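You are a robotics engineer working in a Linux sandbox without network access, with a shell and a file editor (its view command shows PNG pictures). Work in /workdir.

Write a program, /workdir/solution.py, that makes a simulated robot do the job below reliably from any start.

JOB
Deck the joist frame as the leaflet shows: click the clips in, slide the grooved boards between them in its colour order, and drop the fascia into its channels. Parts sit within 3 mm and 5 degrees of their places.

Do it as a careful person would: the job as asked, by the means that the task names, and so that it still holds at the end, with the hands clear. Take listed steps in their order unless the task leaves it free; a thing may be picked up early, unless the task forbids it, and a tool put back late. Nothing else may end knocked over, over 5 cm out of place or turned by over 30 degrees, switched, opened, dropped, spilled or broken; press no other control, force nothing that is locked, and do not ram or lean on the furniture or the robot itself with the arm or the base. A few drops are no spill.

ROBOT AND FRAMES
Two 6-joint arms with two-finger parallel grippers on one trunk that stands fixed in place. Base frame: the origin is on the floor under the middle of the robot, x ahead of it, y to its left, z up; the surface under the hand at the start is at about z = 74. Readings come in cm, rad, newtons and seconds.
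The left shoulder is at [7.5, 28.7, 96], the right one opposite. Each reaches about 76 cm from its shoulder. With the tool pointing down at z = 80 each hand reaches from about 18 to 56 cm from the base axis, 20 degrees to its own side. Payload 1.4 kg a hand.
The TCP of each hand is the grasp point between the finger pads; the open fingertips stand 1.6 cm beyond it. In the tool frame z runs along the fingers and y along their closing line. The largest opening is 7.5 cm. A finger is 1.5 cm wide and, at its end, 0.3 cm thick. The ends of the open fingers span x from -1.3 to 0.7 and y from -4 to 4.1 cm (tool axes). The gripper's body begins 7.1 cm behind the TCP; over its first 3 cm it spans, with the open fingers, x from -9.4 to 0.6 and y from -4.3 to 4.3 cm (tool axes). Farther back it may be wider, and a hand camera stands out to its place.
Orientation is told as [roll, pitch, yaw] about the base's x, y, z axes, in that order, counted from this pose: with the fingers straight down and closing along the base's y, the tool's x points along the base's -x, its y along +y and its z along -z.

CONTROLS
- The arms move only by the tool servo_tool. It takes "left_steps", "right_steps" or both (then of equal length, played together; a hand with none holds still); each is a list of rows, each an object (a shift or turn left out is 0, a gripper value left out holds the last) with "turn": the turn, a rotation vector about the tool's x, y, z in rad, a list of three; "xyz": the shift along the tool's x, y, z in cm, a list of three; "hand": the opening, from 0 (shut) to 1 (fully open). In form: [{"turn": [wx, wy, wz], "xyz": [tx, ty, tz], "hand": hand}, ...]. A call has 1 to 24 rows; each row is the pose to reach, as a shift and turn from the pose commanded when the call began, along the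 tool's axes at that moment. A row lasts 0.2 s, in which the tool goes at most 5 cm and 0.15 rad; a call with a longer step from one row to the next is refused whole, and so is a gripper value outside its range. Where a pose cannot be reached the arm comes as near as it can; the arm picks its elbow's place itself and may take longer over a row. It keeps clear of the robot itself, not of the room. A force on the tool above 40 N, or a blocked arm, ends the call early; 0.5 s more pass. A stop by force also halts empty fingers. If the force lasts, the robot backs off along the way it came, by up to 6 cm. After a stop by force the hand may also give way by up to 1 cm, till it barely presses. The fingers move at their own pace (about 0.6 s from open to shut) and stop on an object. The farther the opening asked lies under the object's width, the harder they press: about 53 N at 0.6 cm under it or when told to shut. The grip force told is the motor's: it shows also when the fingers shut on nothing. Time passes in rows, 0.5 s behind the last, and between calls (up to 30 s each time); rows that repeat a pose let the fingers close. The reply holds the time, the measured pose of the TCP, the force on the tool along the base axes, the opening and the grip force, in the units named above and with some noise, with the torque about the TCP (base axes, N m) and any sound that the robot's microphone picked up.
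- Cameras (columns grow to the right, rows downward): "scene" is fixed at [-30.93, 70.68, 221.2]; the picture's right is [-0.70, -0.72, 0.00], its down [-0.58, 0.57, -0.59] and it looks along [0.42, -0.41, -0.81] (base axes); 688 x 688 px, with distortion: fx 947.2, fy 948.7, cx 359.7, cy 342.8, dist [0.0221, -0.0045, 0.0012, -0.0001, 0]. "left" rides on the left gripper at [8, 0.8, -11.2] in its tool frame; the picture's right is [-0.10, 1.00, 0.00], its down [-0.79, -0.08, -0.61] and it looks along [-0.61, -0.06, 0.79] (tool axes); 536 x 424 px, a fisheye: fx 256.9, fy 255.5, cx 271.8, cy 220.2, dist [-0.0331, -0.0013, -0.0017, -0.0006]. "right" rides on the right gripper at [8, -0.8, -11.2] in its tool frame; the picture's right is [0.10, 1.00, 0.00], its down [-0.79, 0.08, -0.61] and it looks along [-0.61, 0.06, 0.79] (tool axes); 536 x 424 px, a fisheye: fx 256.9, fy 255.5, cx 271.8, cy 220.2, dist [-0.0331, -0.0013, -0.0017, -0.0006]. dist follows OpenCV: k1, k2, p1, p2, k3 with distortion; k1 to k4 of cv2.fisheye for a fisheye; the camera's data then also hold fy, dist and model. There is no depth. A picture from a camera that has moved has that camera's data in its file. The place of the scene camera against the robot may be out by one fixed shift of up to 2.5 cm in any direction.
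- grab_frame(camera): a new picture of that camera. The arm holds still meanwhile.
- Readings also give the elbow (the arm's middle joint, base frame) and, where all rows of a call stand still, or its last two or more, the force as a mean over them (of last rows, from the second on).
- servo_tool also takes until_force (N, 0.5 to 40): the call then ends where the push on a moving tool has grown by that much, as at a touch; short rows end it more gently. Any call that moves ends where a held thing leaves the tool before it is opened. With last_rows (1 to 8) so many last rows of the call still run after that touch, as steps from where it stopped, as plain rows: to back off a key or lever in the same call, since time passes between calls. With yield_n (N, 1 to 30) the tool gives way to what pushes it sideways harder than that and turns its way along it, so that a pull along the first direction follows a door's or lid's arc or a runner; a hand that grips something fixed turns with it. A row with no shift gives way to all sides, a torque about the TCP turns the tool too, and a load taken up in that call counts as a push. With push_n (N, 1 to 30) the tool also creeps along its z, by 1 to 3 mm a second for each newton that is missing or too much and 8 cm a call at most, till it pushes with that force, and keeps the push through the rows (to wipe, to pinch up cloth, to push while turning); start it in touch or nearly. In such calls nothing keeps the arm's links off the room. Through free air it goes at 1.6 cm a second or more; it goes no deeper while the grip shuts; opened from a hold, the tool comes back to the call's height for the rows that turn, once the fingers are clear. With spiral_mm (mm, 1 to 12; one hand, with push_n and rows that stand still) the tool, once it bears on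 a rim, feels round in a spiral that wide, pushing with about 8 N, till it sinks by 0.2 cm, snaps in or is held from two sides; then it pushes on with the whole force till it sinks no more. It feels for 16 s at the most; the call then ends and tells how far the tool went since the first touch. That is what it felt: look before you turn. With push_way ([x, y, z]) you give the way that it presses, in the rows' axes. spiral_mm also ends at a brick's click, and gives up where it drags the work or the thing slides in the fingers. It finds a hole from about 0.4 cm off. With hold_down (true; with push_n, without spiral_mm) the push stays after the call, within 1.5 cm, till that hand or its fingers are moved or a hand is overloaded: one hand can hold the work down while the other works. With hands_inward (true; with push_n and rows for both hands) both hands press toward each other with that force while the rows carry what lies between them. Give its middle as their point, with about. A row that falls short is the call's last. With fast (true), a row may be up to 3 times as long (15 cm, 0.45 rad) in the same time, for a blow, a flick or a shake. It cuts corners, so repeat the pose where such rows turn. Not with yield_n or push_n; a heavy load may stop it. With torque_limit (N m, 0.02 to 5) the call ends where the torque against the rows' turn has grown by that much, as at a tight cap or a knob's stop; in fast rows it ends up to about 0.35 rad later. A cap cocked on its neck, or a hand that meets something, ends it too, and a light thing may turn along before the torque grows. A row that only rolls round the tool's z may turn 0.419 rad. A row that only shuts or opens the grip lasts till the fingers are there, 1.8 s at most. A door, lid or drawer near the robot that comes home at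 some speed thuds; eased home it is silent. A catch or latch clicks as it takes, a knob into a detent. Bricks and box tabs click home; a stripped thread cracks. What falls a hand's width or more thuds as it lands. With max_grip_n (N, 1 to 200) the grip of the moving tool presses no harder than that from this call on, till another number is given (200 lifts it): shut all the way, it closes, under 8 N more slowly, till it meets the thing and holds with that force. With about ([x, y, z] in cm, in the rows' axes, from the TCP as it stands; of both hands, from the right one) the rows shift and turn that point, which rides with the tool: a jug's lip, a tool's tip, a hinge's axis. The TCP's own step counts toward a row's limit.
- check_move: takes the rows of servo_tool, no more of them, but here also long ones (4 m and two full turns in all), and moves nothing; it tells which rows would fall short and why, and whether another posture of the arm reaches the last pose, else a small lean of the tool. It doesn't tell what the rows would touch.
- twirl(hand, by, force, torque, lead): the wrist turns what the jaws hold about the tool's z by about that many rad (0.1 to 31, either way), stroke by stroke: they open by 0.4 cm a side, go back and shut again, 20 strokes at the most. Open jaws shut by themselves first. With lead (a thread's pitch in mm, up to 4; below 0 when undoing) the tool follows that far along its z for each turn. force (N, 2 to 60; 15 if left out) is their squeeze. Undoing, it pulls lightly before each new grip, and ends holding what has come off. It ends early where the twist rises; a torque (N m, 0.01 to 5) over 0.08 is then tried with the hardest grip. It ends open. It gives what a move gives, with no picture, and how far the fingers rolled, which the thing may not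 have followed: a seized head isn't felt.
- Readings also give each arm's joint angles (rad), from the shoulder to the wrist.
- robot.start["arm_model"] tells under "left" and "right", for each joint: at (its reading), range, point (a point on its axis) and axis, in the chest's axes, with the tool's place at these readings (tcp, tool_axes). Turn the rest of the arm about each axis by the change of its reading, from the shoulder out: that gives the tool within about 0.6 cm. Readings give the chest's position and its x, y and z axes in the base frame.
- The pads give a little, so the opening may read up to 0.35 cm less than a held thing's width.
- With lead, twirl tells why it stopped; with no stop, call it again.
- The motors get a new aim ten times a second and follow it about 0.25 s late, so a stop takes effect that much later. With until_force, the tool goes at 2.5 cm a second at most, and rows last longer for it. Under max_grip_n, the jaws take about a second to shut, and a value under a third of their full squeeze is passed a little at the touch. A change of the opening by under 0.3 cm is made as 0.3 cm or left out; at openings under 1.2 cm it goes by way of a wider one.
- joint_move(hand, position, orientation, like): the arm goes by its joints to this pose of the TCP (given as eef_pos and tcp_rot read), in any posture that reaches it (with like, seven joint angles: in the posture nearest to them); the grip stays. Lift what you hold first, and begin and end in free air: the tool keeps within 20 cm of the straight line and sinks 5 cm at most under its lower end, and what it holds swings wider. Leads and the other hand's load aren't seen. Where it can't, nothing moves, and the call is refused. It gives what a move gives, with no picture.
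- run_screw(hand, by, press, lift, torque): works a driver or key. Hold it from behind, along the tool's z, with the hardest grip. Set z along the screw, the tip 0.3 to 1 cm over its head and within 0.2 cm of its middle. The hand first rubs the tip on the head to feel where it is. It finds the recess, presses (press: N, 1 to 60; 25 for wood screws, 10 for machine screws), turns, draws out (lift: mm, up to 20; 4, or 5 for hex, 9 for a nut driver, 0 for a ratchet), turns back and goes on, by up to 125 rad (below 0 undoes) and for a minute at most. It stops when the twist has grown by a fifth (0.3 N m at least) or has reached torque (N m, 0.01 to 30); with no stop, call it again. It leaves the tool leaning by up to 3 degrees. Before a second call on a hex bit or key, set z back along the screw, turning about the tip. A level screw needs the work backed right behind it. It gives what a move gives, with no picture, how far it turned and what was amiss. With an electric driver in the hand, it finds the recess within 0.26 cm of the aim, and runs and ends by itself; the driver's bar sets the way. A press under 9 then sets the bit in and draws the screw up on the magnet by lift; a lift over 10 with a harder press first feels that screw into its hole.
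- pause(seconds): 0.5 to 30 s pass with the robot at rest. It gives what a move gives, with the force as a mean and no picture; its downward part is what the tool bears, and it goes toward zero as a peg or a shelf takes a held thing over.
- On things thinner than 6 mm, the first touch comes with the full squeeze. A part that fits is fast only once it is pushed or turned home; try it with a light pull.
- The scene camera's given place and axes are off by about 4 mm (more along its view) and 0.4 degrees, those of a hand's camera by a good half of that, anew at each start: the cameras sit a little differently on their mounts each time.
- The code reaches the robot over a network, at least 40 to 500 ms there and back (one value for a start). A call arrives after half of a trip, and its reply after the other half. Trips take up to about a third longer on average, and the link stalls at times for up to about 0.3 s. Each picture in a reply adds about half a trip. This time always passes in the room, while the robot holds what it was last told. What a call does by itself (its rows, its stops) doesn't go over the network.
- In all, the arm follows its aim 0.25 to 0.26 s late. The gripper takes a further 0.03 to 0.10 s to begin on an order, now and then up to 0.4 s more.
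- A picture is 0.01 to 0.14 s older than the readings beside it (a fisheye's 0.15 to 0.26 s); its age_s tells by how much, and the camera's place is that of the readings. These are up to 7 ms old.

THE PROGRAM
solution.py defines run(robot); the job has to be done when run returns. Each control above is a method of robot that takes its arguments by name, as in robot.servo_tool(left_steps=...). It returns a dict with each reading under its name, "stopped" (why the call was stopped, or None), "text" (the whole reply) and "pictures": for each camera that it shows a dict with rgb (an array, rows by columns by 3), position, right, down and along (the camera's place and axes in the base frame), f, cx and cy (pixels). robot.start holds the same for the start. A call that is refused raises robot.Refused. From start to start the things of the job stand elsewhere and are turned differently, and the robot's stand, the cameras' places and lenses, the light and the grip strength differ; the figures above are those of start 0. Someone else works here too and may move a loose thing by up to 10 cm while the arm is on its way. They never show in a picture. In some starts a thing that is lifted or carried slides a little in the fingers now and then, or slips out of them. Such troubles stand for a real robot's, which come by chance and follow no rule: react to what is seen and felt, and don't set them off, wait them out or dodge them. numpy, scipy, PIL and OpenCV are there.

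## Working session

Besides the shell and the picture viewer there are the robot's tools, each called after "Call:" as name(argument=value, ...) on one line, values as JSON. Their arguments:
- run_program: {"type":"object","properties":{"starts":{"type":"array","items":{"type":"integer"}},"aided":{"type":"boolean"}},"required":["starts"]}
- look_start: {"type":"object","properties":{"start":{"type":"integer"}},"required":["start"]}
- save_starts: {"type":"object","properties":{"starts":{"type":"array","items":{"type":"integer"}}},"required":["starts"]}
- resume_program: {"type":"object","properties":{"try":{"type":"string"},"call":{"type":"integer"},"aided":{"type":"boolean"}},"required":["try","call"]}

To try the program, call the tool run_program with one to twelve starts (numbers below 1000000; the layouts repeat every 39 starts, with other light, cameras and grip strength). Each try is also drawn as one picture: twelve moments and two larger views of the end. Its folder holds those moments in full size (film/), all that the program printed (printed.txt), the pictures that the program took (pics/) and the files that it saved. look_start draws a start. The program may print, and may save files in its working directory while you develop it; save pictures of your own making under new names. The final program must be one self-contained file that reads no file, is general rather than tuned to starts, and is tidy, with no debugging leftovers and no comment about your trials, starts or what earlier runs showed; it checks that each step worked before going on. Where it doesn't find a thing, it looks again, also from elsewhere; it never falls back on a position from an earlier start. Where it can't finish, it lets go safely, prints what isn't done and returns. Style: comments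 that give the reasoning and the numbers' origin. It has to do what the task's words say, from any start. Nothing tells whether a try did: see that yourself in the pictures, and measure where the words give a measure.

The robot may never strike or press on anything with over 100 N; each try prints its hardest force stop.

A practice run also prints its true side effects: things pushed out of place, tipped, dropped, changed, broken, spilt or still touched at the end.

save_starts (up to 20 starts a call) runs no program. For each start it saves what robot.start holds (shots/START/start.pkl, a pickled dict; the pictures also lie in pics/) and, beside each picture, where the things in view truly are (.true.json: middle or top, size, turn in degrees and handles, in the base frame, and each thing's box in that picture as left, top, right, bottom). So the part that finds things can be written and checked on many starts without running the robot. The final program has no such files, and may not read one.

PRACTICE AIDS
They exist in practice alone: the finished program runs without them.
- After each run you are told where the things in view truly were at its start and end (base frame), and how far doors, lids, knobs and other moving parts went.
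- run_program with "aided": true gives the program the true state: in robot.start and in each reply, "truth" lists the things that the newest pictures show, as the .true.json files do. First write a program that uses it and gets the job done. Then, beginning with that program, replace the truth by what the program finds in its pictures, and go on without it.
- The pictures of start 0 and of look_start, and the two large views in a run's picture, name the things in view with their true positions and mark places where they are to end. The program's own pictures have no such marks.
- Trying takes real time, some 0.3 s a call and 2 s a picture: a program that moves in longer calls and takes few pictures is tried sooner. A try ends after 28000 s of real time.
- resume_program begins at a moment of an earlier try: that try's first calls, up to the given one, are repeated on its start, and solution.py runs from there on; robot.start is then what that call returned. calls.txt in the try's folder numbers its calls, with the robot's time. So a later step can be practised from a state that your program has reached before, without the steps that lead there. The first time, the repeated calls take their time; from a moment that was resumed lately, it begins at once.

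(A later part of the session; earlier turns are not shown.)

```bash
cd /workdir && cat src/78_fallen.py && cat x14.py && cat src/85_job.py
```

```text
# ---------------------------------------------------------------------------
# A fascia that has fallen over
# ---------------------------------------------------------------------------

class Righter:
    """Flat, the fascia is as wide as the fingers open. So they draw it before the channels and tip it up against those."""

    def __init__(self, porter):
        self.porter, self.room, self.fascia = porter, porter.room, porter.thing
        self.goal = self.room.frame @ shift(CHANNEL_FRONT - FALLEN[1] / 2 - 0.5, 0, FALLEN[2] - FRAME_HEIGHT) @ spin(yaw=90)

    def errors(self, T):
        """How far it lies out from the channels, aside, and askew."""
        aside, out = (inv(self.goal) @ T)[:2, 3]
        return out, aside, (heading(inv(self.goal) @ T) + 90) % 180 - 90

    def steps(self, T):
        """(Where to press along it, its next place). Drawn by its middle it slides; by one end it turns about the other."""
        out, aside, askew = self.errors(T)
        ways = [(2 * np.cos(angle), 2 * np.sin(angle)) for angle in np.radians(range(0, 360, 45))]
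        for way in ways + [(-aside, -out)] * bool(np.hypot(out, aside) < 3):
            yield 0, pose(self.goal[:3, :2] @ way) @ T
        for end, angle in itertools.product((-1, 1), [-7, 7] + [-askew] * bool(abs(askew) < 7)):
            hinge = shift(-end * FALLEN[0] / 2)
            yield 10 * end, T @ hinge @ spin(yaw=angle) @ inv(hinge)

    def route(self):
        """Best-first search for steps to the goal. Each counts 2 cm, more where it is tight, and a new hold 6 cm."""
        room, rim = self.room, self.fascia.shape().points[::4] - UP / 2
        obstacles, table = room.obstacles(self.fascia), grown(BENCH, 2.5)

        def leeway(T):  # from all else, and within the table; its outline is drawn in a little, to tell a touch from worse
            outline = apply(T, rim * (0.96, 0.87, 1))
            return np.array([min(distance_to_box(outline, *obstacle).min() for obstacle in obstacles),
                             -distance_to_box(outline, room.frame, table).max()])

        least, order = np.minimum(leeway(self.fascia.T), 0.8) - 0.1, itertools.count(1)
        queue, seen = [(0, 0, 0, [(None, self.fascia.T)])], set()
        while queue and len(seen) < 2000:
            *_, cost, steps = heapq.heappop(queue)
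            errors = np.array(self.errors(steps[-1][1]))
            if np.all(np.abs(errors) < (0.2, 0.2, 3)):
                return steps[1:]
            if tuple(errors // (1.5, 1.5, 4)) not in seen:
                seen.add(tuple(errors // (1.5, 1.5, 4)))
                for along, T in self.steps(steps[-1][1]):
                    spare, (out, aside, askew) = leeway(T), self.errors(T)
                    if np.all(spare > least):
                        total = cost + 2 + 2 * max(0, 2 - spare[0]) + 6 * (along != steps[-1][0])
                        heapq.heappush(queue, (total + 1.5 * np.hypot(out, aside) + 0.6 * abs(askew), next(order), total, steps + [(along, T)]))
        raise Setback('the fallen fascia is hemmed in')

    def draw(self):
        """Follow the route for as long as one hold will do."""
        T, steps = self.fascia.T, self.route()
        along, run = next(itertools.groupby(steps, lambda step: step[0]))
        places, options = [place for _, place in run], []
        for hand, lean, yaw in itertools.product(self.room.hands, (20, 0, -15), (0, -35, 35)):
            tool = inv(T) @ tool_at(apply(T, (along, 0, 0)), lean, yaw) @ inv(POINT)
            costs = (self.porter.drawing_cost(hand, place @ tool) for place in [shift(z=3) @ T, T] + places)
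            costs = list(itertools.takewhile(lambda cost: cost < 8, costs))
            if len(costs) > 2:
                options.append((np.mean(costs) - 2 * len(costs) + 0.02 * abs(yaw), hand, tool, places[:len(costs) - 2]))
        if not options:
            raise Setback('no hand reaches the fallen fascia')
        _, hand, tool, places = min(options, key=lambda option: option[0])
        print('DRAW', hand.side, along, len(places), [s[0] for s in steps], np.array(self.errors(T)), np.array(self.errors(places[-1])))  #DBG
        self.porter.draw(hand, tool, places[::-2][::-1])
        self.room.sight(hand, self.fascia)

    def tip_up(self):
        """Shut fingertips push on its near edge, 1.5 cm too deep, and friction takes that edge along on its arc."""
        room, (_, width, thickness) = self.room, FALLEN

        def tool(x, z, roll, yaw, lean):
            return room.frame @ shift(CHANNEL_FRONT + x, 0, z - FRAME_HEIGHT) @ spin(pitch=-roll) @ tool_at((0, 0, 0), lean, yaw) @ inv(POINT)

        def arc(angle):
            sin, cos = np.sin(np.radians(angle)), np.cos(np.radians(angle))
            return -thickness * sin - (width - 1.5) * cos + 0.5 * sin, (width - 1.5) * sin + 0.5 * cos + 0.5 * min(1, angle / 20)

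        start = -width - self.errors(self.fascia.T)[0] - 2
        options = [(sum(hand.strain(T) for T in tools) + abs(roll - 22) / 5 + abs(lean) / 10, hand, (roll, yaw, lean))
                   for hand, roll, yaw, lean in itertools.product(room.hands, (10, 16, 22), (-90, 90), (0, 15, 30))
                   for tools in [[tool(x, z, roll, yaw, lean) for x, z in ((start, 0), (start, 6), arc(90))]]
                   if min(hand.off_body(T, 0) for T in tools) > 0.5]
        cost, hand, turn = min(options, key=lambda option: option[0], default=(np.inf, None, None))
        if cost == np.inf:
            raise Setback('no hand can tip the fascia up')
        print('TIP', hand.side, cost, turn)  #DBG
        room.travel(hand, tool(start, 6, *turn), 0)
        room.sight_frame(hand, hand.look())
        hand.settle(tool(start, 1.2, *turn), 0.3, 2, 0.3)
        hand.slide((tool(start, -0.2, *turn) - hand.pose)[:3, 3], pace=0.5)
        lag = hand.aim @ inv(hand.as_read(tool(start, -0.2, *turn)))
        for angle in range(0, 106, 15):
            hand.follow([pose(lag[:3, 3] * 0) @ hand.as_read(tool(*arc(angle), *turn))], pace=0.5, rest=0)
            hand.look(); print('!', angle, (inv(room.frame) @ hand.pose @ POINT)[:3, 3] + (-CHANNEL_FRONT, 0, 5), hand.force, [(t['centre'], t['tilt']) for t in hand.robot.truth if 'fascia' in t['name']])  #DBG
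        hand.slide(6 * UP, pace=1)
        self.fascia.size = STANDING
        self.fascia.rest_at(room.frame @ shift(CHANNEL_FRONT - thickness / 2) @ spin(yaw=90))

    def stand_up(self):
        for _ in range(14):
            self.room.find(self.fascia)
            if self.fascia.size == STANDING:
                return
            out, aside, askew = self.errors(self.fascia.T)
            # Its ends overlap the channels' fronts by 1.2 cm.
            if out < 1.2 and abs(aside) < 0.5 and abs(askew) < 6:
                self.tip_up()
                self.room.review()
            else:
                try:
                    self.draw()
                except Setback as setback:
                    print(f'Setback: {setback}.')
        raise Setback('the fallen fascia does not stand up')


def topple(room, way):
    f=room.fascia; p=Porter(room,f,FASCIA_GRASPS)
    room.find(f); here=p.ways([f.T]); w=min(here,key=lambda w:here[w][0]); hand=w[0]
    f.T=f.T@spin(yaw=here[w][1]); tool=f.T@FASCIA_GRASPS[w[1]][1]
    side=np.sign(f.T[:3,1]@way); d=f.T[:3,1]*side
    room.travel(hand,pose(-2.5*d+5*UP)@tool,0); room.sight_frame(hand,hand.look())
    hand.move(pose(-2.5*d+0.5*UP)@tool); hand.move(pose(1.5*d+0.5*UP)@tool,pace=0.5); hand.slide(8*UP)
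    f.T=None
    return p
def job(room):
    room.survey()
    p=topple(room,np.array([-1,0,0]) if room.fascia.T[0,3]-room.frame[0,3]>-19 else np.array([1,0,0]))
    Righter(p).stand_up()
    print('! up', show(inv(room.frame)@room.fascia.T))
def run(robot): dev_run(robot,job)
# ---------------------------------------------------------------------------
# The job
# ---------------------------------------------------------------------------

def persist(room, step, porter=None, tries=6):
    """Try a step several times, with empty hands after each setback; tells whether it worked."""
    for _ in range(tries):
        try:
            if porter:
                porter.unload()
            step()
            return True
        except (Setback, room.left.robot.Refused) as setback:
            print(f'Setback: {setback}.')
            print('!', room.left.reply['time_s'], room.right.reply['time_s'], setback)  #DBG
    return False


def work(room):
    clipper, facer = Clipper(room), Facer(room)
    deckers = [Decker(room, board, lane) for board, lane in zip((room.grey, room.beige, room.red), LANES)]
    steps = [('finding the frame', room.survey, None)]
    steps += [(f'clip {k + 1}', functools.partial(clipper.fit, slot), None) for k, slot in enumerate(SLOTS)]
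    steps += [(f'the {decker.board.name}', decker.lay, decker.porter) for decker in deckers]
    steps += [('the fascia', facer.fit, facer.porter)]
    steps = [step for step in steps if step[0] not in room.__dict__.setdefault('done', [])]  #DBG
    while steps and persist(room, *steps[0][1:]):
        room.done.append(steps[0][0]); mark(room, steps[0][0])  #DBG
        steps.pop(0)
    for put_back in [clipper.put_back, facer.porter.unload] + [decker.porter.unload for decker in deckers]:
        persist(room, put_back)
    persist(room, room.withdraw)
    print('Not done: ' + ', '.join(step[0] for step in steps) + '.' if steps else 'The deck is done.')
    print('!', [step[0] for step in steps][:1])  #DBG


def run(robot):
    work(Room(robot))
```

```bash
cd /workdir && cat src/00_head.py src/10_geom.py src/40_hand.py
```

```text
"""Deck a joist frame: eight clips, three grooved boards (grey, beige, red, from the left) and the fascia.

The arms' readings are off by millimetres and degrees, so every fine move is steered by the hand cameras, which
fit the parts' known shapes to their pictures. Each step checks its result, and is tried anew after a setback.
"""
import functools
import itertools
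import re

import cv2
import numpy as np
from scipy.spatial.transform import Rotation
import pickle  #DBG
np.set_printoptions(linewidth=200, suppress=True, precision=2)  #DBG
LOG = []  #DBG

# ---------------------------------------------------------------------------
# Poses: 4x4 matrices, lengths in cm, angles in degrees unless said otherwise
# ---------------------------------------------------------------------------

inv = np.linalg.inv
norm = np.linalg.norm
UP = np.array([0.0, 0.0, 1.0])
DOWN = np.diag([-1.0, 1.0, -1.0])  # tool axes at roll = pitch = yaw = 0


class Setback(Exception):
    """A step did not work; the text says what was seen."""


class Slip(Setback):
    """A held thing has left the fingers."""


def pose(p=(0, 0, 0), R=None):
    T = np.eye(4)
    T[:3, 3] = p
    if R is not None:
        T[:3, :3] = R
    return T


def shift(x=0.0, y=0.0, z=0.0):
    return pose((x, y, z))


def spin(roll=0.0, pitch=0.0, yaw=0.0):
    return pose(R=Rotation.from_euler('xyz', [roll, pitch, yaw], degrees=True).as_matrix())


def tool_at(p, lean=0.0, yaw=0.0):
    """Tool pose with the fingers leaning forward from the vertical by `lean`."""
    return pose(p) @ spin(0, -lean, yaw) @ pose(R=DOWN)


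def turned(rotvec):
    return Rotation.from_rotvec(rotvec).as_matrix()


def rotvec(R):
    return Rotation.from_matrix(R[:3, :3]).as_rotvec()


def apply(T, points):
    return np.asarray(points, float) @ T[:3, :3].T + T[:3, 3]


def between(A, B, part):
    return pose(A[:3, 3] + part * (B - A)[:3, 3], turned(part * rotvec(B[:3, :3] @ A[:3, :3].T)) @ A[:3, :3])


def heading(T):
    return np.degrees(np.arctan2(T[1, 0], T[0, 0]))


def tilt(T):
    return np.degrees(np.arccos(np.clip(T[2, 2], -1, 1)))


def corners(box):
    return np.array([(x, y, z) for x in box[0] for y in box[1] for z in box[2]], float)


def grown(box, margin):
    return np.array(box, float) + (-margin, margin)


def levelled(camera, seen, height):
    """The camera's true pose, given a thing that it has `seen` and that lies level at this height."""
    up = camera[:3, :3] @ seen[:3, 2]
    axis = np.cross(up, (0, 0, 1))
    camera = pose(camera[:3, 3], turned(axis / (norm(axis) + 1e-12) * np.arccos(min(up[2], 1))) @ camera[:3, :3])
    return shift(z=height - (camera @ seen)[2, 3]) @ camera


def distance_to_box(points, T, box):
    local, (low, high) = apply(inv(T), points), np.array(box, float).T
    return norm(np.maximum(np.maximum(low - local, local - high), 0), axis=-1)


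def show(T):  #DBG
    return f"{T[:3, 3]} {Rotation.from_matrix(T[:3, :3]).as_euler('xyz', degrees=True)}"  #DBG


# ---------------------------------------------------------------------------
# Arms and hands
# ---------------------------------------------------------------------------

JOINTS = [0, 1, 3, 4, 5, 6]  # the third of the seven readings is a dummy
STIFFNESS = np.array([80, 80, 80, 10, 10, 10])  # N m/rad, as the joints give under a push on the table
ELBOW = 0.6  # rad. The arm is straight at 0.25; bent this far it has 0.8 cm of reach to spare, at 0.9 rad 2.8 cm.
PLAY = np.array([0.012, 0.0, 0.025, 0.025, 0.025, 0.025])  # rad: a little over twice what friction holds each joint back


def camera_pose(picture):
    axes = np.array([picture[name] for name in ('right', 'down', 'along')]).T
    return pose(picture['position'], turned(rotvec(axes)))


class Arm:
    """The arm's kinematics, from the model that the robot gives at the start."""

    def __init__(self, start, side):
        model = start['arm_model'][side]
        chest = pose(start['chest position'], np.array(start['chest axes']).T)
        self.home = np.array(model['at'])[JOINTS]
        self.axes = np.array(model['axis'])[JOINTS] @ chest[:3, :3].T
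        self.axes /= norm(self.axes, axis=1, keepdims=True)
        self.pivots = apply(chest, np.array(model['point'])[JOINTS])
        self.limits = np.array(model['range'])[JOINTS].T
        self.tool = chest @ pose(model['tcp'], turned(rotvec(np.array(model['tool_axes']).T)))

    def forward(self, joints):
        """Tool pose and its Jacobian."""
        T, axes, pivots = np.eye(4), [], []
        for axis, pivot, R in zip(self.axes, self.pivots, turned(self.axes * (joints - self.home)[:, None])):
            axes.append(T[:3, :3] @ axis)
            pivots.append(apply(T, pivot))
            T = T @ pose(pivot - R @ pivot, R)
        T = T @ self.tool
        return T, np.vstack([np.cross(axes, T[:3, 3] - pivots).T, np.transpose(axes)])

    def solve(self, target, joints=None):
        """Joint angles for a tool pose, or None if it is out of reach."""
        joints = self.home if joints is None else joints
        scale = np.array([1, 1, 1, 20, 20, 20.0])  # a radian counts like the hand's length
        for _ in range(40):
            T, J = self.forward(joints)
            miss = np.r_[target[:3, 3] - T[:3, 3], rotvec(target[:3, :3] @ T[:3, :3].T)] * scale
            if norm(miss) < 0.005:
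                return joints
            J = J * scale[:, None]
            step = J.T @ np.linalg.solve(J @ J.T + 0.2 * np.eye(6), miss)
            joints = np.clip(joints + step * min(1, 0.4 / np.abs(step).max()), *self.limits)
        return None

    def allows(self, joints, elbow):
        """A solution with the elbow still bent by that much (rad) and no joint at its stop."""
        return joints is not None and joints[2] > elbow and \
            np.all(joints > self.limits[0] + 0.06) and np.all(joints < self.limits[1] - 0.06)


class Hand:
    """One hand. Poses given to it are true ones: `offset` and `twist` turn readings into them."""

    def __init__(self, robot, side):
        self.robot, self.side = robot, side
        self.mirror = 1 if side == 'right' else -1
        self.arm = Arm(robot.start, side)
        self.offset, self.twist = np.zeros(3), np.eye(3)
        self.table_colour = np.array([140.0, 128.0, 110.0])  # a first guess: the room's light is warm
        self.sounds = set()  # heard during its calls
        self.load = None  # the width of what it holds
        self.cargo = np.zeros((0, 3))  # points on that, if it is long (tool axes)
        self.note(robot.start)
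        self.aim = self.reading
        self.first_picture = robot.start['pictures'][side]
        self.mount = self.given_mount = inv(self.reading) @ camera_pose(self.first_picture)

    def note(self, reply):
        R = Rotation.from_euler('xyz', reply[self.side + '_tcp_rot']).as_matrix() @ DOWN
        self.reading = pose(reply[self.side + '_eef_pos'], R)
        self.joints = np.array(reply[self.side + '_joint angles'])[JOINTS]
        self.force = np.array(reply[self.side + '_wrist_force'])
        self.gap = reply[self.side + '_finger_gap']
        self.reply = reply
        self.sounds.update(sound for sound in ('snap', 'pop') if re.search(f'heard.*{sound}', reply['text']))

    @property
    def pose(self):
        return self.as_true(self.reading)

    @property
    def camera(self):
        return self.pose @ self.mount

    def as_true(self, T):
        return pose(T[:3, 3] + self.offset, self.twist @ T[:3, :3])

    def as_read(self, T):
        return pose(T[:3, 3] - self.offset, self.twist.T @ T[:3, :3])

    def correct(self, true_camera, reading=None):
        """Take over where a picture showed the camera to be (at an earlier reading, if given)."""
        T, reading = true_camera @ inv(self.mount), self.reading if reading is None else reading
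        self.offset = T[:3, 3] - reading[:3, 3]
        self.twist = turned(rotvec(T[:3, :3] @ reading[:3, :3].T))

    def reaches(self, T, elbow=ELBOW):
        return self.arm.allows(self.arm.solve(self.as_read(T)), elbow)

    def strain(self, T, elbow=ELBOW):
        """What a pose costs: infinite out of reach, and something where the arm is stretched or its wrist wound up."""
        joints = self.arm.solve(self.as_read(T))
        if not self.arm.allows(joints, elbow):
            return np.inf
        spare = min((joints - self.arm.limits[0]).min(), (self.arm.limits[1] - joints).min())
        return 5 * max(0, 1.1 - joints[2]) + 25 * max(0, 0.85 - joints[2]) + 10 * max(0, 0.25 - spare)

    def off_body(self, T, gap):
        """Least distance of the hand and its load from the robot's body, which the robot judges by the readings."""
        balls = hand_hull(self.mirror, gap)
        if self.load:
            balls = np.vstack([balls, np.pad(self.cargo, ((0, 0), (0, 1)))])
        return min((distance_to_box(apply(self.as_read(T), balls[:, :3]), np.eye(4), box) - balls[:, 3]).min() for box in ROBOT_BOXES)

    def drawn_in(self, T):
        """The pose, drawn towards the shoulder until the elbow is well bent."""
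        inward = (self.arm.pivots[0] - T[:3, 3]) * (1, 1, 0)
        steps = (pose(inward / norm(inward) * step) @ T for step in range(8))
        return next((step for step in steps if self.reaches(step, 0.75)), T)

    def detour(self, start, end):
        """Poses to pass on the way, if a straight line would run a joint into its stop: those of a move by the joints."""
        first, last = (self.arm.solve(self.as_read(T)) for T in (start, end))
        joints, parts = first, np.arange(1, 6) / 6
        for part in parts:
            if joints is not None:
                joints = self.arm.solve(self.as_read(between(start, end, part)), joints)
                joints = joints if self.arm.allows(joints, 0.3) else None
        if first is None or last is None or (joints is not None and np.abs(joints - last).max() < 1):
            return []
        vias = [self.as_true(self.arm.forward(first + part * (last - first))[0]) for part in parts]
        print('   DETOUR')  #DBG
        return [pose((*T[:2, 3], between(start, end, part)[2, 3]), T[:3, :3]) for T, part in zip(vias, parts)]

    def crossing(self, start, end):
        """Poses to pass between these two. A long load that turns close by would hit the robot, so it is taken further out."""
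        for out in range(0, 16, 2):
            way = [shift(out) @ start, *self.detour(shift(out) @ start, shift(out) @ end), shift(out) @ end]
            if all(self.off_body(between(a, b, part), self.gap) > 0 for a, b in zip(way, way[1:]) for part in np.arange(1, 8) / 8):
                if out: print('   OUT', out)  #DBG
                return way if out else way[1:-1]
        return self.detour(start, end)

    def told(self, words):
        return words in self.reply['text']

    def send(self, aims, gap=None, **options):
        """One call through these commanded poses; tells whether it ran to its end."""
        rows = []
        for aim in aims:
            step = inv(self.aim) @ aim
            rows.append({'xyz': step[:3, 3].tolist(), 'turn': rotvec(step).tolist()})
            if gap is not None:
                rows[-1]['hand'] = gap / FULL_GAP
        self.note(self.robot.servo_tool(**{self.side + '_steps': rows}, **options))
        # A call that is cut short leaves the command where the tool stands.
        whole = not self.reply['stopped'] and not self.told('out of reach') and not self.told('now the measured')
        self.aim = aims[-1] if whole else self.reading
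        extra = [t for t in self.reply['text'].split('\n') if not t.startswith(('left_', 'right_', 'time_s', 'chest', 'left joints', 'right joints'))]  #DBG
        print(f"   {self.side[0]} t={self.reply['time_s']} n={len(rows)} at {self.pose[:3, 3]} lag {self.reading[:3, 3] - aims[-1][:3, 3]} F {self.force} gap {self.gap}/{self.reply[self.side + '_gripper_force']:.0f} { {k: v for k, v in options.items() if k != 'push_way'} or ''} {extra or ''}")  #DBG
        if self.told('heard') and not self.told('heard: snap'): print('!', self.reply['time_s'], [t for t in extra if 'heard' in t])  #DBG
        if self.told('out of reach'):  # the arm is still swinging from its sudden halt
            self.note({**self.robot.pause(seconds=1.0), 'text': self.reply['text'], 'stopped': self.reply['stopped']})
            self.aim = self.reading
        if self.load and self.gap < 0.55 * self.load:
            self.load = None
            raise Slip(f'what the {self.side} hand held has slipped out')
        return whole

    def follow(self, aims, gap=None, pace=4.5, rest=1, **options):
        """Go through commanded poses in straight lines at up to `pace` cm a row, then rest some rows.

        The arms are springy and would swing on after a sudden stop, so each leg is eased in and out.
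        """
        rows, last = [], self.aim
        for aim in aims:
            way, turn = aim[:3, 3] - last[:3, 3], rotvec(aim[:3, :3] @ last[:3, :3].T)
            count = int(np.ceil(np.pi / 2 * max(norm(way) / pace, norm(turn) / 0.14, 1e-6)))
            rows += [between(last, aim, part) for part in (1 - np.cos(np.pi * np.arange(1, count + 1) / count)) / 2]
            last = aim
        rows += [last] * rest
        calls = np.array_split(np.arange(len(rows)), (len(rows) + 23) // 24)
        return all(self.send(rows[call[0]:call[-1] + 1], gap, **options) for call in calls)

    def move(self, *targets, **options):
        return self.follow([self.as_read(T) for T in targets], **options)

    def miss(self, target, point):
        """Shift and turn that would bring `point` (tool axes) to where it is with the tool at the target."""
        return ((target - self.pose) @ point)[:3, 3], rotvec(target[:3, :3] @ self.pose[:3, :3].T)

    def aimed_off(self, target, point, askew):
        """The command plus what the tool misses. A turn under `askew` (rad) would only be lost in the wrist's friction."""
        way, turn = self.miss(target, point)
        turn = turned(turn * (norm(turn) >= askew))
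        return pose(self.aim[:3, 3] + way - (turn - np.eye(3)) @ self.pose[:3, :3] @ point[:3, 3], turn @ self.aim[:3, :3])

    def settle(self, target, within=0.1, tries=3, above=0.15, askew=0.015, point=shift()):
        """Joint friction leaves the tool some millimetres off its command, so aim off by what is missing.

        It is content with `point` `within` this distance sideways, up to `above` too high or low, and `askew`.
        """
        for attempt in range(tries + 1):
            way, turn = self.miss(target, point)
            if norm(way[:2]) < within and abs(way[2]) < above and norm(turn) < askew:
                return True
            # Friction accounts for a centimetre; a tool that lags more is up against something.
            blocked = attempt and norm(self.aim[:3, 3] - self.reading[:3, 3]) > 1.8
            if attempt == tries or blocked or not self.follow([self.aimed_off(target, point, askew)], pace=1.5):
                return False

    def come_down(self, aim):
        """Reach a command from above, with each joint already turning the way that it turns to go further down.

        Friction then holds every joint back alike each time, and the tool goes on down without swerving.
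        """
        joints = self.arm.solve(aim, self.joints)
        if joints is None:
            raise Setback(f'the {self.side} arm does not reach that far')
        rates = np.linalg.solve(self.arm.forward(joints)[1], (0, 0, -1, 0, 0, 0))
        run_up = shift(z=2.5) @ self.arm.forward(joints - np.where(rates > -0.001, PLAY, -PLAY))[0]
        self.follow([shift(z=1.5) @ self.aim, run_up, run_up, aim], pace=1.2, rest=2)

    def bent(self, T, point, forces):
        """Commands with which the tool at T (as read) pushes straight down through a point (tool axes) with these forces.

        The wrist is far softer than the shoulder, so a command that just sinks would push askew.
        Instead each joint is told to turn as far as the load would bend it.
        """
        joints = self.arm.solve(T, self.joints)
        joints = self.joints if joints is None else joints
        free, J = self.arm.forward(joints)
        bend = J.T @ np.r_[-UP, np.cross(free[:3, :3] @ point, -UP)] / 100 / STIFFNESS
        return [T @ inv(free) @ self.arm.forward(joints + bend * force)[0] for force in forces]

    def press(self, point, force):
        """Push down until the force has grown by this much; the command goes half as far again, for the joints' friction."""
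        before = self.aim
        aims = self.bent(before, point, np.arange(1, 25) / 16 * force)
        self.send(aims, until_force=force)
        if not self.reply['stopped']:
            last_row = re.search(r'the arm can: row (\d+)', self.reply['text'])
            self.aim = aims[int(last_row[1]) - 1 if last_row else -1]
            self.follow([before])

    def slide(self, way, **options):
        """Shift the command by this much along the base's axes."""
        return self.follow([pose(way) @ self.aim], **options)

    def grip(self, gap):
        self.load = None
        self.send([self.aim] * 3, gap)

    def view(self, picture, gap):
        """A picture of this hand's camera with the hand's own parts masked."""
        view, to_camera = View(picture, self.table_colour), inv(self.mount)
        for side, lines in finger_lines(self.mirror, gap):
            for part in (slice(0, 2), slice(1, None)):
                view.cover(apply(to_camera, np.vstack([line[part] for line in lines])))
            root = ((-5, 0.6), side * (gap / 2 + np.array([0.25, 2.4])), (-7.5, -5))
            view.cover(apply(to_camera, corners(root)))
        # The rack and the body behind it, in slices, since the fisheye bends their edge.
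        for y in np.arange(-4.8, 4, 1.6):
            view.cover(apply(to_camera, corners(((0, 0.7), (y, y + 1.6), (-14, -6.5)))))
        return view

    def look(self, masked=True):
        """A picture taken at rest: it is a quarter of a second old, so a swinging hand would be misplaced."""
        for _ in range(3):
            picture = self.robot.grab_frame(camera=self.side)['pictures'][self.side]
            moved = norm((self.reading @ self.given_mount)[:3, 3] - picture['position'])
            if moved < 0.22:
                break
            print('   swinging', moved)  #DBG
            self.note(self.robot.pause(seconds=0.5))
        view = self.view(picture, self.gap) if masked else View(picture, self.table_colour)
        LOG.append(dict(side=self.side, picture=picture, reading=self.reading, pose=self.pose, mount=self.mount, white=self.table_colour, gap=self.gap, t=self.reply['time_s'], truth=getattr(self.robot, 'truth', None)))  #DBG
        print(f'   pic {len(LOG) - 1} {self.side}')  #DBG
        return view

    def calibrate(self):
        """The camera sits some 2 mm off its given place; its view of the open fingers tells how."""
        view = self.look(masked=False)
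        # Turned about the camera, so that the slack stays a shift of 2 mm and a turn of 0.2 degrees.
        shape = finger_shape(self.mirror, self.gap)
        shape.points = shape.points - self.mount[:3, 3]
        to_eye = pose(self.mount[:3, 3])
        fit = search(view, shape, inv(self.mount) @ to_eye, (0.2, 0.2, 0.2, 0.2, 0.2, 0.2), radius=10)
        print('calib', self.side, fit.share, fit.count, show(to_eye @ inv(fit.T)))  #DBG
        if fit.share > 0.6:
            self.mount = to_eye @ inv(fit.T)
        return fit.share > 0.6
```

```bash
cd /workdir && cat src/50_room.py src/89_dev.py
```

```text
# ---------------------------------------------------------------------------
# The work place: what is where
# ---------------------------------------------------------------------------

# Tool poses (x, y, z, lean) of the left hand from which its camera overlooks the table; the right
# hand's are their mirror images. An idle hand waits further out, so that the other can reach across the middle.
LOOKOUTS = [(31, 27, 102, 22), (25, 27, 102, 0), (36, 10, 102, 22), (38, 40, 100, 25), (26, 8, 102, 0), (28, 22, 90, -15)]
ASIDE = (28, 45, 102, 15)
# The fascia, 7.5 cm high, is the tallest thing on the table; fingers and load pass 2.5 cm over it.
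CLEAR = TABLE + 10
TABLE_TOP = ((-30, 24), (-52, 41), (-8, 6))  # in frame axes; what lies further off belongs to other work


class Room:
    """Both hands and all that they have seen. The frame is screwed down, so it anchors every pose."""

    def __init__(self, robot):
        self.left, self.right = self.hands = Hand(robot, 'left'), Hand(robot, 'right')
        self.frame = None
        self.holder = Thing('clip holder', (10, 16, 2), WOOD, (-0.05, 0.19, 0.33))
        self.fascia = Thing('fascia', STANDING, LIGHT, (0.55, 0.0, 0.0))
        self.grey = Thing('grey board', BOARD, WARM, (-0.05, 0.06, 0.09), spread=0.05)
        self.beige = Thing('beige board', BOARD, WOOD, (0.15, 0.18, 0.37))
        self.red = Thing('red board', BOARD, RED, (-0.8, 0.65, 0.28), spread=0.18, inset=0.055)
        self.loose = [self.fascia, self.red, self.holder, self.beige, self.grey]  # the plainest to see first
        self.holder.seats = list(HOLDER_SEATS)
        self.parked = []                  # slots in which a clip stands loose
        self.clicked = []                 # slots in which a clip is home
        self.laid = {}                    # lanes with a board, and how far it is from home

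    def other(self, hand):
        return self.left if hand is self.right else self.right

    # -- getting about ------------------------------------------------------

    def clearance(self, hand, T, gap, but=()):
        """Least distance of the hand in this pose from the things on the table and the robot's body."""
        balls = hand_hull(hand.mirror, gap)
        boxes = [(self.frame, LEAFLET_BOX)]
        boxes += [(self.frame, box) for box in FRAME_BOXES if 'frame' not in but]
        boxes += [(thing.T, box) for thing in self.loose if thing.T is not None and thing not in but
                  for box in [thing.box] + thing.solids]
        centres = apply(T, balls[:, :3])
        return min(hand.off_body(T, gap), *((distance_to_box(centres, place, box) - balls[:, 3]).min() for place, box in boxes))

    def in_sight(self, hand, T, thing, place):
        """How much of the outline of a thing at this place the others leave in sight of a hand at T."""
        points, eye = apply(place, thing.shape().points), (T @ hand.mount)[:3, 3]
        hidden = [behind(apply(inv(other), points), apply(inv(other), eye), [grown(box, 0.6)]) for other, box in self.obstacles(thing)]
        return 1 - np.any(hidden, 0).mean()

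    def travel(self, hand, target, gap=None, **options):
        """Like go, but the other hand makes way first."""
        other = self.other(hand)
        aside = self.lookout(other, ASIDE)
        if norm(other.pose[:3, 3] - aside[:3, 3]) > 4:
            self.go(other, aside)
        self.go(hand, target, gap, **options)

    def way(self, hand, target, height):
        """Poses that lead up to `height` (of the TCP), across, and down to the target."""
        if norm(hand.pose[:2, 3] - target[:2, 3]) < 3 and norm(rotvec(inv(hand.pose) @ target)) < 0.5:
            return [target]
        up, over = (hand.drawn_in(shift(z=height - T[2, 3]) @ T) if T[2, 3] < height else None for T in (hand.pose, target))
        way = [up, *hand.crossing(hand.pose if up is None else up, target if over is None else over), over, target]
        return [T for T in way if T is not None]

    def go(self, hand, target, gap=None, height=CLEAR + 2, pace=4.5):
        arrived = hand.move(*self.way(hand, target, height), gap=gap, pace=pace, rest=2)
        if not arrived and (hand.reply['stopped'] or norm((hand.pose - target)[:3]) > 1.5):
            raise Setback(f'the {hand.side} arm was stopped on its way')
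        # In free air the tool is within a centimetre of its true command, whatever a press has left over.
        if norm(hand.aim[:3, 3] - hand.reading[:3, 3]) > 1.0:
            hand.aim = hand.reading

    def lookout(self, hand, where=LOOKOUTS[0]):
        x, y, z, lean = where
        return tool_at((x, -hand.mirror * y, z), lean)

    def withdraw(self, gap=None):
        """Both hands to their lookouts. The one that reaches further across goes first, or the other would bar its way."""
        for hand in sorted(self.hands, key=lambda hand: -hand.mirror * hand.pose[1, 3]):
            if norm((hand.pose - self.lookout(hand))[:3]) > 1.2:
                self.go(hand, self.lookout(hand))
            if gap is not None and abs(hand.gap - gap) > 0.5 and not hand.load:
                hand.grip(gap)

    def tamp(self, spot, force):
        """Push down on this spot (frame axes) with shut fingertips."""
        def tool(lean, above=0.0):
            return self.frame @ tool_at(spot + above * UP, lean) @ inv(FINGERTIP)

        costs = {(hand, lean): abs(lean - 22) / 10 + hand.strain(tool(lean)) + hand.strain(tool(lean, 3)) + 0.1 * max(0, hand.mirror * spot[1])
                 for hand in self.hands for lean in range(10, 50, 5) if self.clearance(hand, tool(lean), 0, ['frame']) > 1}
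        if min(costs.values(), default=np.inf) == np.inf:
            raise Setback('no hand reaches the part that stands proud')
        hand, lean = min(costs, key=costs.get)
        print('TAMP', spot, hand.side, lean)  #DBG
        self.travel(hand, tool(lean, 3), 0)
        for above in (1.2, 0.5, 0.5):
            self.sight_frame(hand, hand.look())
            hand.come_down(hand.aimed_off(tool(lean, above), FINGERTIP, 0.03))
        hand.slide(((tool(lean) - hand.pose)[2, 3] - 0.5) * UP, pace=0.5)
        print('  tip', (inv(self.frame) @ hand.pose @ FINGERTIP)[:3, 3] - spot)  #DBG
        hand.press(FINGERTIP[:3, 3], force)
        hand.slide(4 * UP, pace=1.5)

    # -- the frame ----------------------------------------------------------

    def fittings(self, but=None):
        """Boxes round the clips and boards on the frame, `but` the board in this lane."""
        solids = [box for slot in self.parked + self.clicked for box in clip_solids(*slot)]
        return solids + [laid_box(lane, short, 0 if short < HOME else 0.2) for lane, short in self.laid.items() if lane != but]

    def frame_edges(self, camera):
        """Boards that are home hide much of the frame, but serve in its stead: their tops are brighter than their sides."""
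        eye, edges = (inv(self.frame) @ camera)[:3, 3], []
        for (tail, nose), sides, (_, top) in (laid_box(lane, 0) for lane, short in self.laid.items() if short < HOME):
            edges += [((tail, y, top), (nose, y, top), (0, -out, 0), 16) for y, out in zip(sides, (-1, 1)) if out * (eye[1] - y) > 3]
            if tail - eye[0] > 3:
                edges.append(((tail, sides[0] + 0.5, top), (tail, sides[1] - 0.5, top), (1, 0, 0), 6))
        return frame_shape(self.fittings(), edges)

    def spot_frame(self, hand, view):
        """The frame's pose before the camera, or None. The wrist may be tilted by 6 degrees from its reading."""
        shape, guesses = frame_shape(), []
        for roll in (-4, 0, 4):
            for pitch in (-4, 0, 4):
                camera = pose(hand.camera[:3, 3], (spin(roll, pitch) @ hand.camera)[:3, :3])
                merit, T = sweep(view, camera, TABLE + FRAME_HEIGHT, shape, np.arange(-9, 10, 3))[0]
                guesses.append((merit, inv(camera) @ T))
        guesses.sort(key=lambda guess: -guess[0])
        fit = max((search(view, shape, T, (1.5, 1.5, 1.5, 3, 3, 3), 8) for _, T in guesses[:4]), key=Fit.hits)
        print('spot frame', fit.share, fit.count)  #DBG
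        return fit.T if fit.share > 0.75 and fit.count > 150 else None

    def sight_frame(self, hand, view):
        """Correct the hand's pose by the frame in its picture; tells whether the frame showed."""
        shape, fits = self.frame_edges(hand.camera), []
        for camera, starts in ((hand.camera, 1), (hand.camera, 8), (hand.reading @ hand.mount, 16)):
            fits.append(search(view, shape, inv(camera) @ self.frame, (1, 1, 1, 3, 3, 3), starts=starts))
            if fits[-1].share > 0.85:
                break
        fit = max(fits, key=Fit.hits)
        good = fit.share > 0.7 and fit.count > 40
        if good:
            hand.correct(self.frame @ inv(fit.T))
        print(f'   frame {fit.share:.2f}/{fit.count} {"" if good else "BAD "}offset {hand.offset} twist {np.degrees(rotvec(hand.twist))}')  #DBG
        return good

    def survey(self):
        """Calibrate both cameras and anchor the frame."""
        sightings = []
        for hand in self.hands:
            self.go(hand, self.lookout(hand), FULL_GAP)
        for hand in self.hands:
            calibrated = False
            for where in LOOKOUTS:
                if where != LOOKOUTS[0]:
                    self.travel(hand, self.lookout(hand, where))
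                calibrated = calibrated or hand.calibrate()
                view = hand.look()
                seen = self.spot_frame(hand, view)
                if calibrated and seen is not None:
                    sightings.append((hand, view, inv(seen), hand.reading))
                    break
            else:
                raise Setback(f'the {hand.side} camera does not find the joist frame')
        # A hand's position reads far better than its turn, so the line between the hands gives the frame's heading.
        in_frame = np.array([(camera @ inv(hand.mount))[:2, 3] for hand, _, camera, _ in sightings])
        as_read = np.array([reading[:2, 3] for *_, reading in sightings])
        self.frame = spin(yaw=np.angle(complex(*(as_read[0] - as_read[1])) / complex(*(in_frame[0] - in_frame[1])), True))
        self.frame[:3, 3] = (*(as_read.mean(0) - self.frame[:2, :2] @ in_frame.mean(0)), TABLE + FRAME_HEIGHT)
        print('frame', show(self.frame))  #DBG
        for hand, view, camera, reading in sightings:
            camera = self.frame @ camera
            hand.correct(camera, reading)
            # The commonest hue before the frame and beside it is the bare table's.
            top, seen = view.from_above(view.colour, camera, TABLE)
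            off = np.abs(GRID - self.frame[:2, 3] + (4, 0))
            cells = top[seen & (off[..., 0] < 20) & (off[..., 1] < 36) & ((off[..., 0] > 13) | (off[..., 1] > 16))]
            hues = shade(cells)[:, 1:]
            alike = max((norm(hues - hue, axis=1) < 0.06 for hue in hues[::50]), key=np.sum)
            balance = np.median(cells[alike], 0) / MID
            hand.table_colour = hand.table_colour * balance
            view.colour /= balance
            print('table', hand.table_colour, alike.mean())  #DBG
        # The boards lie to the left of the frame, holder and fascia to its right.
        for hand, view, camera, _ in sightings[::-1]:
            self.spot(view, self.frame @ camera, [t for t in self.loose if (t.size == BOARD) == (hand is self.left)])

    # -- loose things -------------------------------------------------------

    def obstacles(self, thing):
        """Poses and boxes of the frame and the other loose things."""
        return [(self.frame, box) for box in FRAME_BOXES] + \
               [(other.T, other.box) for other in self.loose if other is not thing and other.T is not None]

    def on_table(self, T):
        """The leaflet's white margin would pass for the fascia."""
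        return distance_to_box(T[:3, 3], self.frame, TABLE_TOP) == 0 and distance_to_box(T[:3, 3], self.frame, LEAFLET_BOX) > 3

    def spot(self, view, camera, things):
        """Look all over one picture for these things."""
        free = view.free
        for thing in things:
            # What stands higher than its top hides it, and what is nearly as high could be taken for it.
            view.free = free.copy()
            for T, (x, y, (low, high)) in self.obstacles(thing):
                low = max(low, thing.height - 0.6 - T[2, 3])
                if low < high:
                    view.cover(apply(inv(camera) @ T, corners((x, y, (low, high)))), 1)

            def fitted(T):
                return refine(view, thing.shape(T), T, (1, 1, 0.3, 1, 1, 4), (8, 6, 4, 3, 2, 2))

            found = sweep(view, camera, thing.height, thing.shape(), np.arange(-90, 90, 4), thing.cues(), 5)
            fits = [fitted(inv(camera) @ T) for _, T in found]
            best = max(fits, key=Fit.merit)
            if best.share < 0.95:
                fits += [fitted(best.T @ shift(along)) for along in np.arange(-6, 6.1, 1.5)]
            fits = [fit for fit in fits if self.on_table(camera @ fit.T) and thing.shows(view, fit)]
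            if fits:
                thing.rest_at(camera @ max(fits, key=Fit.merit).T)
                print('spotted', thing.name, show(thing.T))  #DBG
        view.free = free

    def review(self):
        """Somebody else works here too: see from the lookouts whether the loose things are still where they were."""
        self.withdraw(FULL_GAP)
        views = [(hand, hand.look()) for hand in self.hands]
        views = [(hand.camera, view) for hand, view in views if self.sight_frame(hand, view)]
        for thing in self.loose:
            shares = []
            for camera, view in views if thing.T is not None else []:
                view.blocks = [(inv(camera) @ T, [box]) for T, box in self.obstacles(thing)]
                fit = search(view, thing.shape(inv(camera) @ thing.T), inv(camera) @ thing.T, (0.5, 0.5, 0.2, 1, 1, 2), 6)
                if fit.count > 0.5 * len(thing.shape().points):
                    shares.append(fit.share)
            print('   review', thing.name, np.array(shares))  #DBG
            if shares and max(shares) < 0.55:
                thing.T = None
        for camera, view in views:
            view.blocks = []
            self.spot(view, camera, [thing for thing in self.loose if thing.T is None])

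    def find(self, thing):
        """Go from lookout to lookout until the thing is seen. A fascia that stands nowhere may have fallen over."""
        hands, views = self.hands if thing.size == BOARD else self.hands[::-1], []
        for hand, where in itertools.product(hands, LOOKOUTS):
            if thing.T is None and hand.reaches(self.lookout(hand, where)):
                self.travel(hand, self.lookout(hand, where), FULL_GAP)
                view = hand.look()
                self.sight_frame(hand, view)
                views.append((view, hand.camera))
                self.spot(*views[-1], [thing])
        if thing.T is None and thing is self.fascia:
            thing.size = FALLEN if thing.size == STANDING else STANDING
            for view, camera in views:
                if thing.T is None:
                    self.spot(view, camera, [thing])
        if thing.T is None:
            raise Setback(f'the {thing.name} is nowhere to be seen')

    def sight(self, hand, thing):
        """From close by: update where the thing lies, and the hand's tilt and height by it."""
        view, narrow = hand.look(), thing.size == STANDING
        anchored = thing is self.fascia and self.sight_frame(hand, view)
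        guess, before = inv(hand.camera) @ thing.T, thing.T
        view.blocks = [(inv(hand.camera) @ T, [grown(box, 0.3)]) for T, box in self.obstacles(thing)]
        for starts in (1, 8):
            fit = search(view, thing.shape(guess), guess, (1, 1, 0.4, 2, 1, 4) if narrow else (1, 1, 0.7, 2, 2, 4), starts=starts)
            if fit.share > 0.85:
                break
        if thing.groove and 0.5 < fit.share < 0.8:  # its grain can drown the faint edges of the grey one
            second = track(view, thing, fit.T, (0.3, 0.3, 0.3, 1, 1, 1.5))
            fit = second if second.share > 0.78 else fit
        moved = inv(guess) @ fit.T
        print(f'   {thing.name} {fit.share:.2f}/{fit.count} moved', show(moved))  #DBG
        # It lies level, and the wrist is never 11 degrees from its reading.
        tipped = not narrow and tilt(hand.reading @ hand.mount @ fit.T) > 11
        if tipped or fit.count < 0.3 * len(thing.shape().points) or fit.share < (0.6 if narrow else 0.72):
            thing.T = None
            raise Setback(f'the {thing.name} is not where it was')
        if narrow:
            # Seen end on, it tells little but its heading and its place between the fingers.
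            thing.T = thing.T @ shift(y=moved[1, 3]) @ spin(yaw=heading(moved))
        else:
            if not anchored:
                hand.correct(levelled(hand.camera, fit.T, thing.height))
            thing.rest_at(hand.camera @ fit.T)
        print('   at', show(thing.T), 'twist', np.degrees(rotvec(hand.twist)))  #DBG
        if norm((thing.T - before)[:2, 3]) > 2.5:
            raise Setback(f'the {thing.name} has been moved')

import glob, io, os, sys, time, traceback  #DBG
class Counter:  #DBG
    def __init__(s, robot): s.robot, s.n, s.start, s.t, s.marks, s.truth = robot, 0, robot.start, 0, [], None  #DBG
    def __getattr__(s, name):  #DBG
        if name == 'Refused': return s.robot.Refused  #DBG
        def call(**k):  #DBG
            s.n += 1; r = getattr(s.robot, name)(**k); s.last = name; s.t = r.get('time_s', s.t); s.truth = r.get('truth', s.truth); return r  #DBG
        return call  #DBG
class Pk(pickle.Pickler):  #DBG
    def persistent_id(s, o): return 'robot' if isinstance(o, Counter) else ('cls:' + o.__name__ if isinstance(o, type) and globals().get(o.__name__) is o and o.__name__ not in ('Rotation',) else None)  #DBG
def mark(room, label=''):  #DBG
    c = room.left.robot  #DBG
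    if c.last != 'servo_tool': return  #DBG
    for h in room.hands: h.reply = {k: v for k, v in h.reply.items() if k != 'pictures'}  #DBG
    Pk(open(f'ck_{c.t:.1f}.pkl', 'wb')).dump((c.n, room)); print(f'MARK {label} call {c.n} t {c.t}')  #DBG
def load_room(path, c):  #DBG
    class U(pickle.Unpickler):  #DBG
        def persistent_load(s, p): return c if p == 'robot' else globals()[p[4:]]  #DBG
    return U(open(path, 'rb')).load()  #DBG
def dev_room(robot):  #DBG
    c = Counter(robot); t = robot.start['time_s']  #DBG
    if t == 0: return Room(c)  #DBG
    start = os.getcwd().split('_start')[-1]  #DBG
    c.n, room = load_room(sorted(glob.glob(f'/workdir/runs/*_start{start}/ck_{t:.1f}.pkl'))[-1], c)  #DBG
    class Fresh: start = pickle.load(open('/workdir/shots/4/start.pkl', 'rb'))  #DBG
    fresh = Room(Fresh)  #DBG
    for a, b in [(room, fresh)] + list(zip(room.hands, fresh.hands)) + list(zip(room.loose, fresh.loose)):  #DBG
        for k, v in vars(b).items(): vars(a).setdefault(k, v)  #DBG
    for h in room.hands: h.note(robot.start)  #DBG
    return room  #DBG
def dev_run(robot, job):  #DBG
    out = sys.stdout; sys.stdout = open('trace.txt', 'w', buffering=1); t0 = time.time()  #DBG
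    try: job(dev_room(robot))  #DBG
    except Exception: traceback.print_exc(file=sys.stdout); print(traceback.format_exc()[-600:], file=out)  #DBG
    finally:  #DBG
        sys.stdout = out; pickle.dump(LOG, open('log.pkl', 'wb'))  #DBG
        print(''.join(l for l in open('trace.txt') if l.startswith('!')), f'{len(LOG)} pics {time.time() - t0:.0f}s')  #DBG
```

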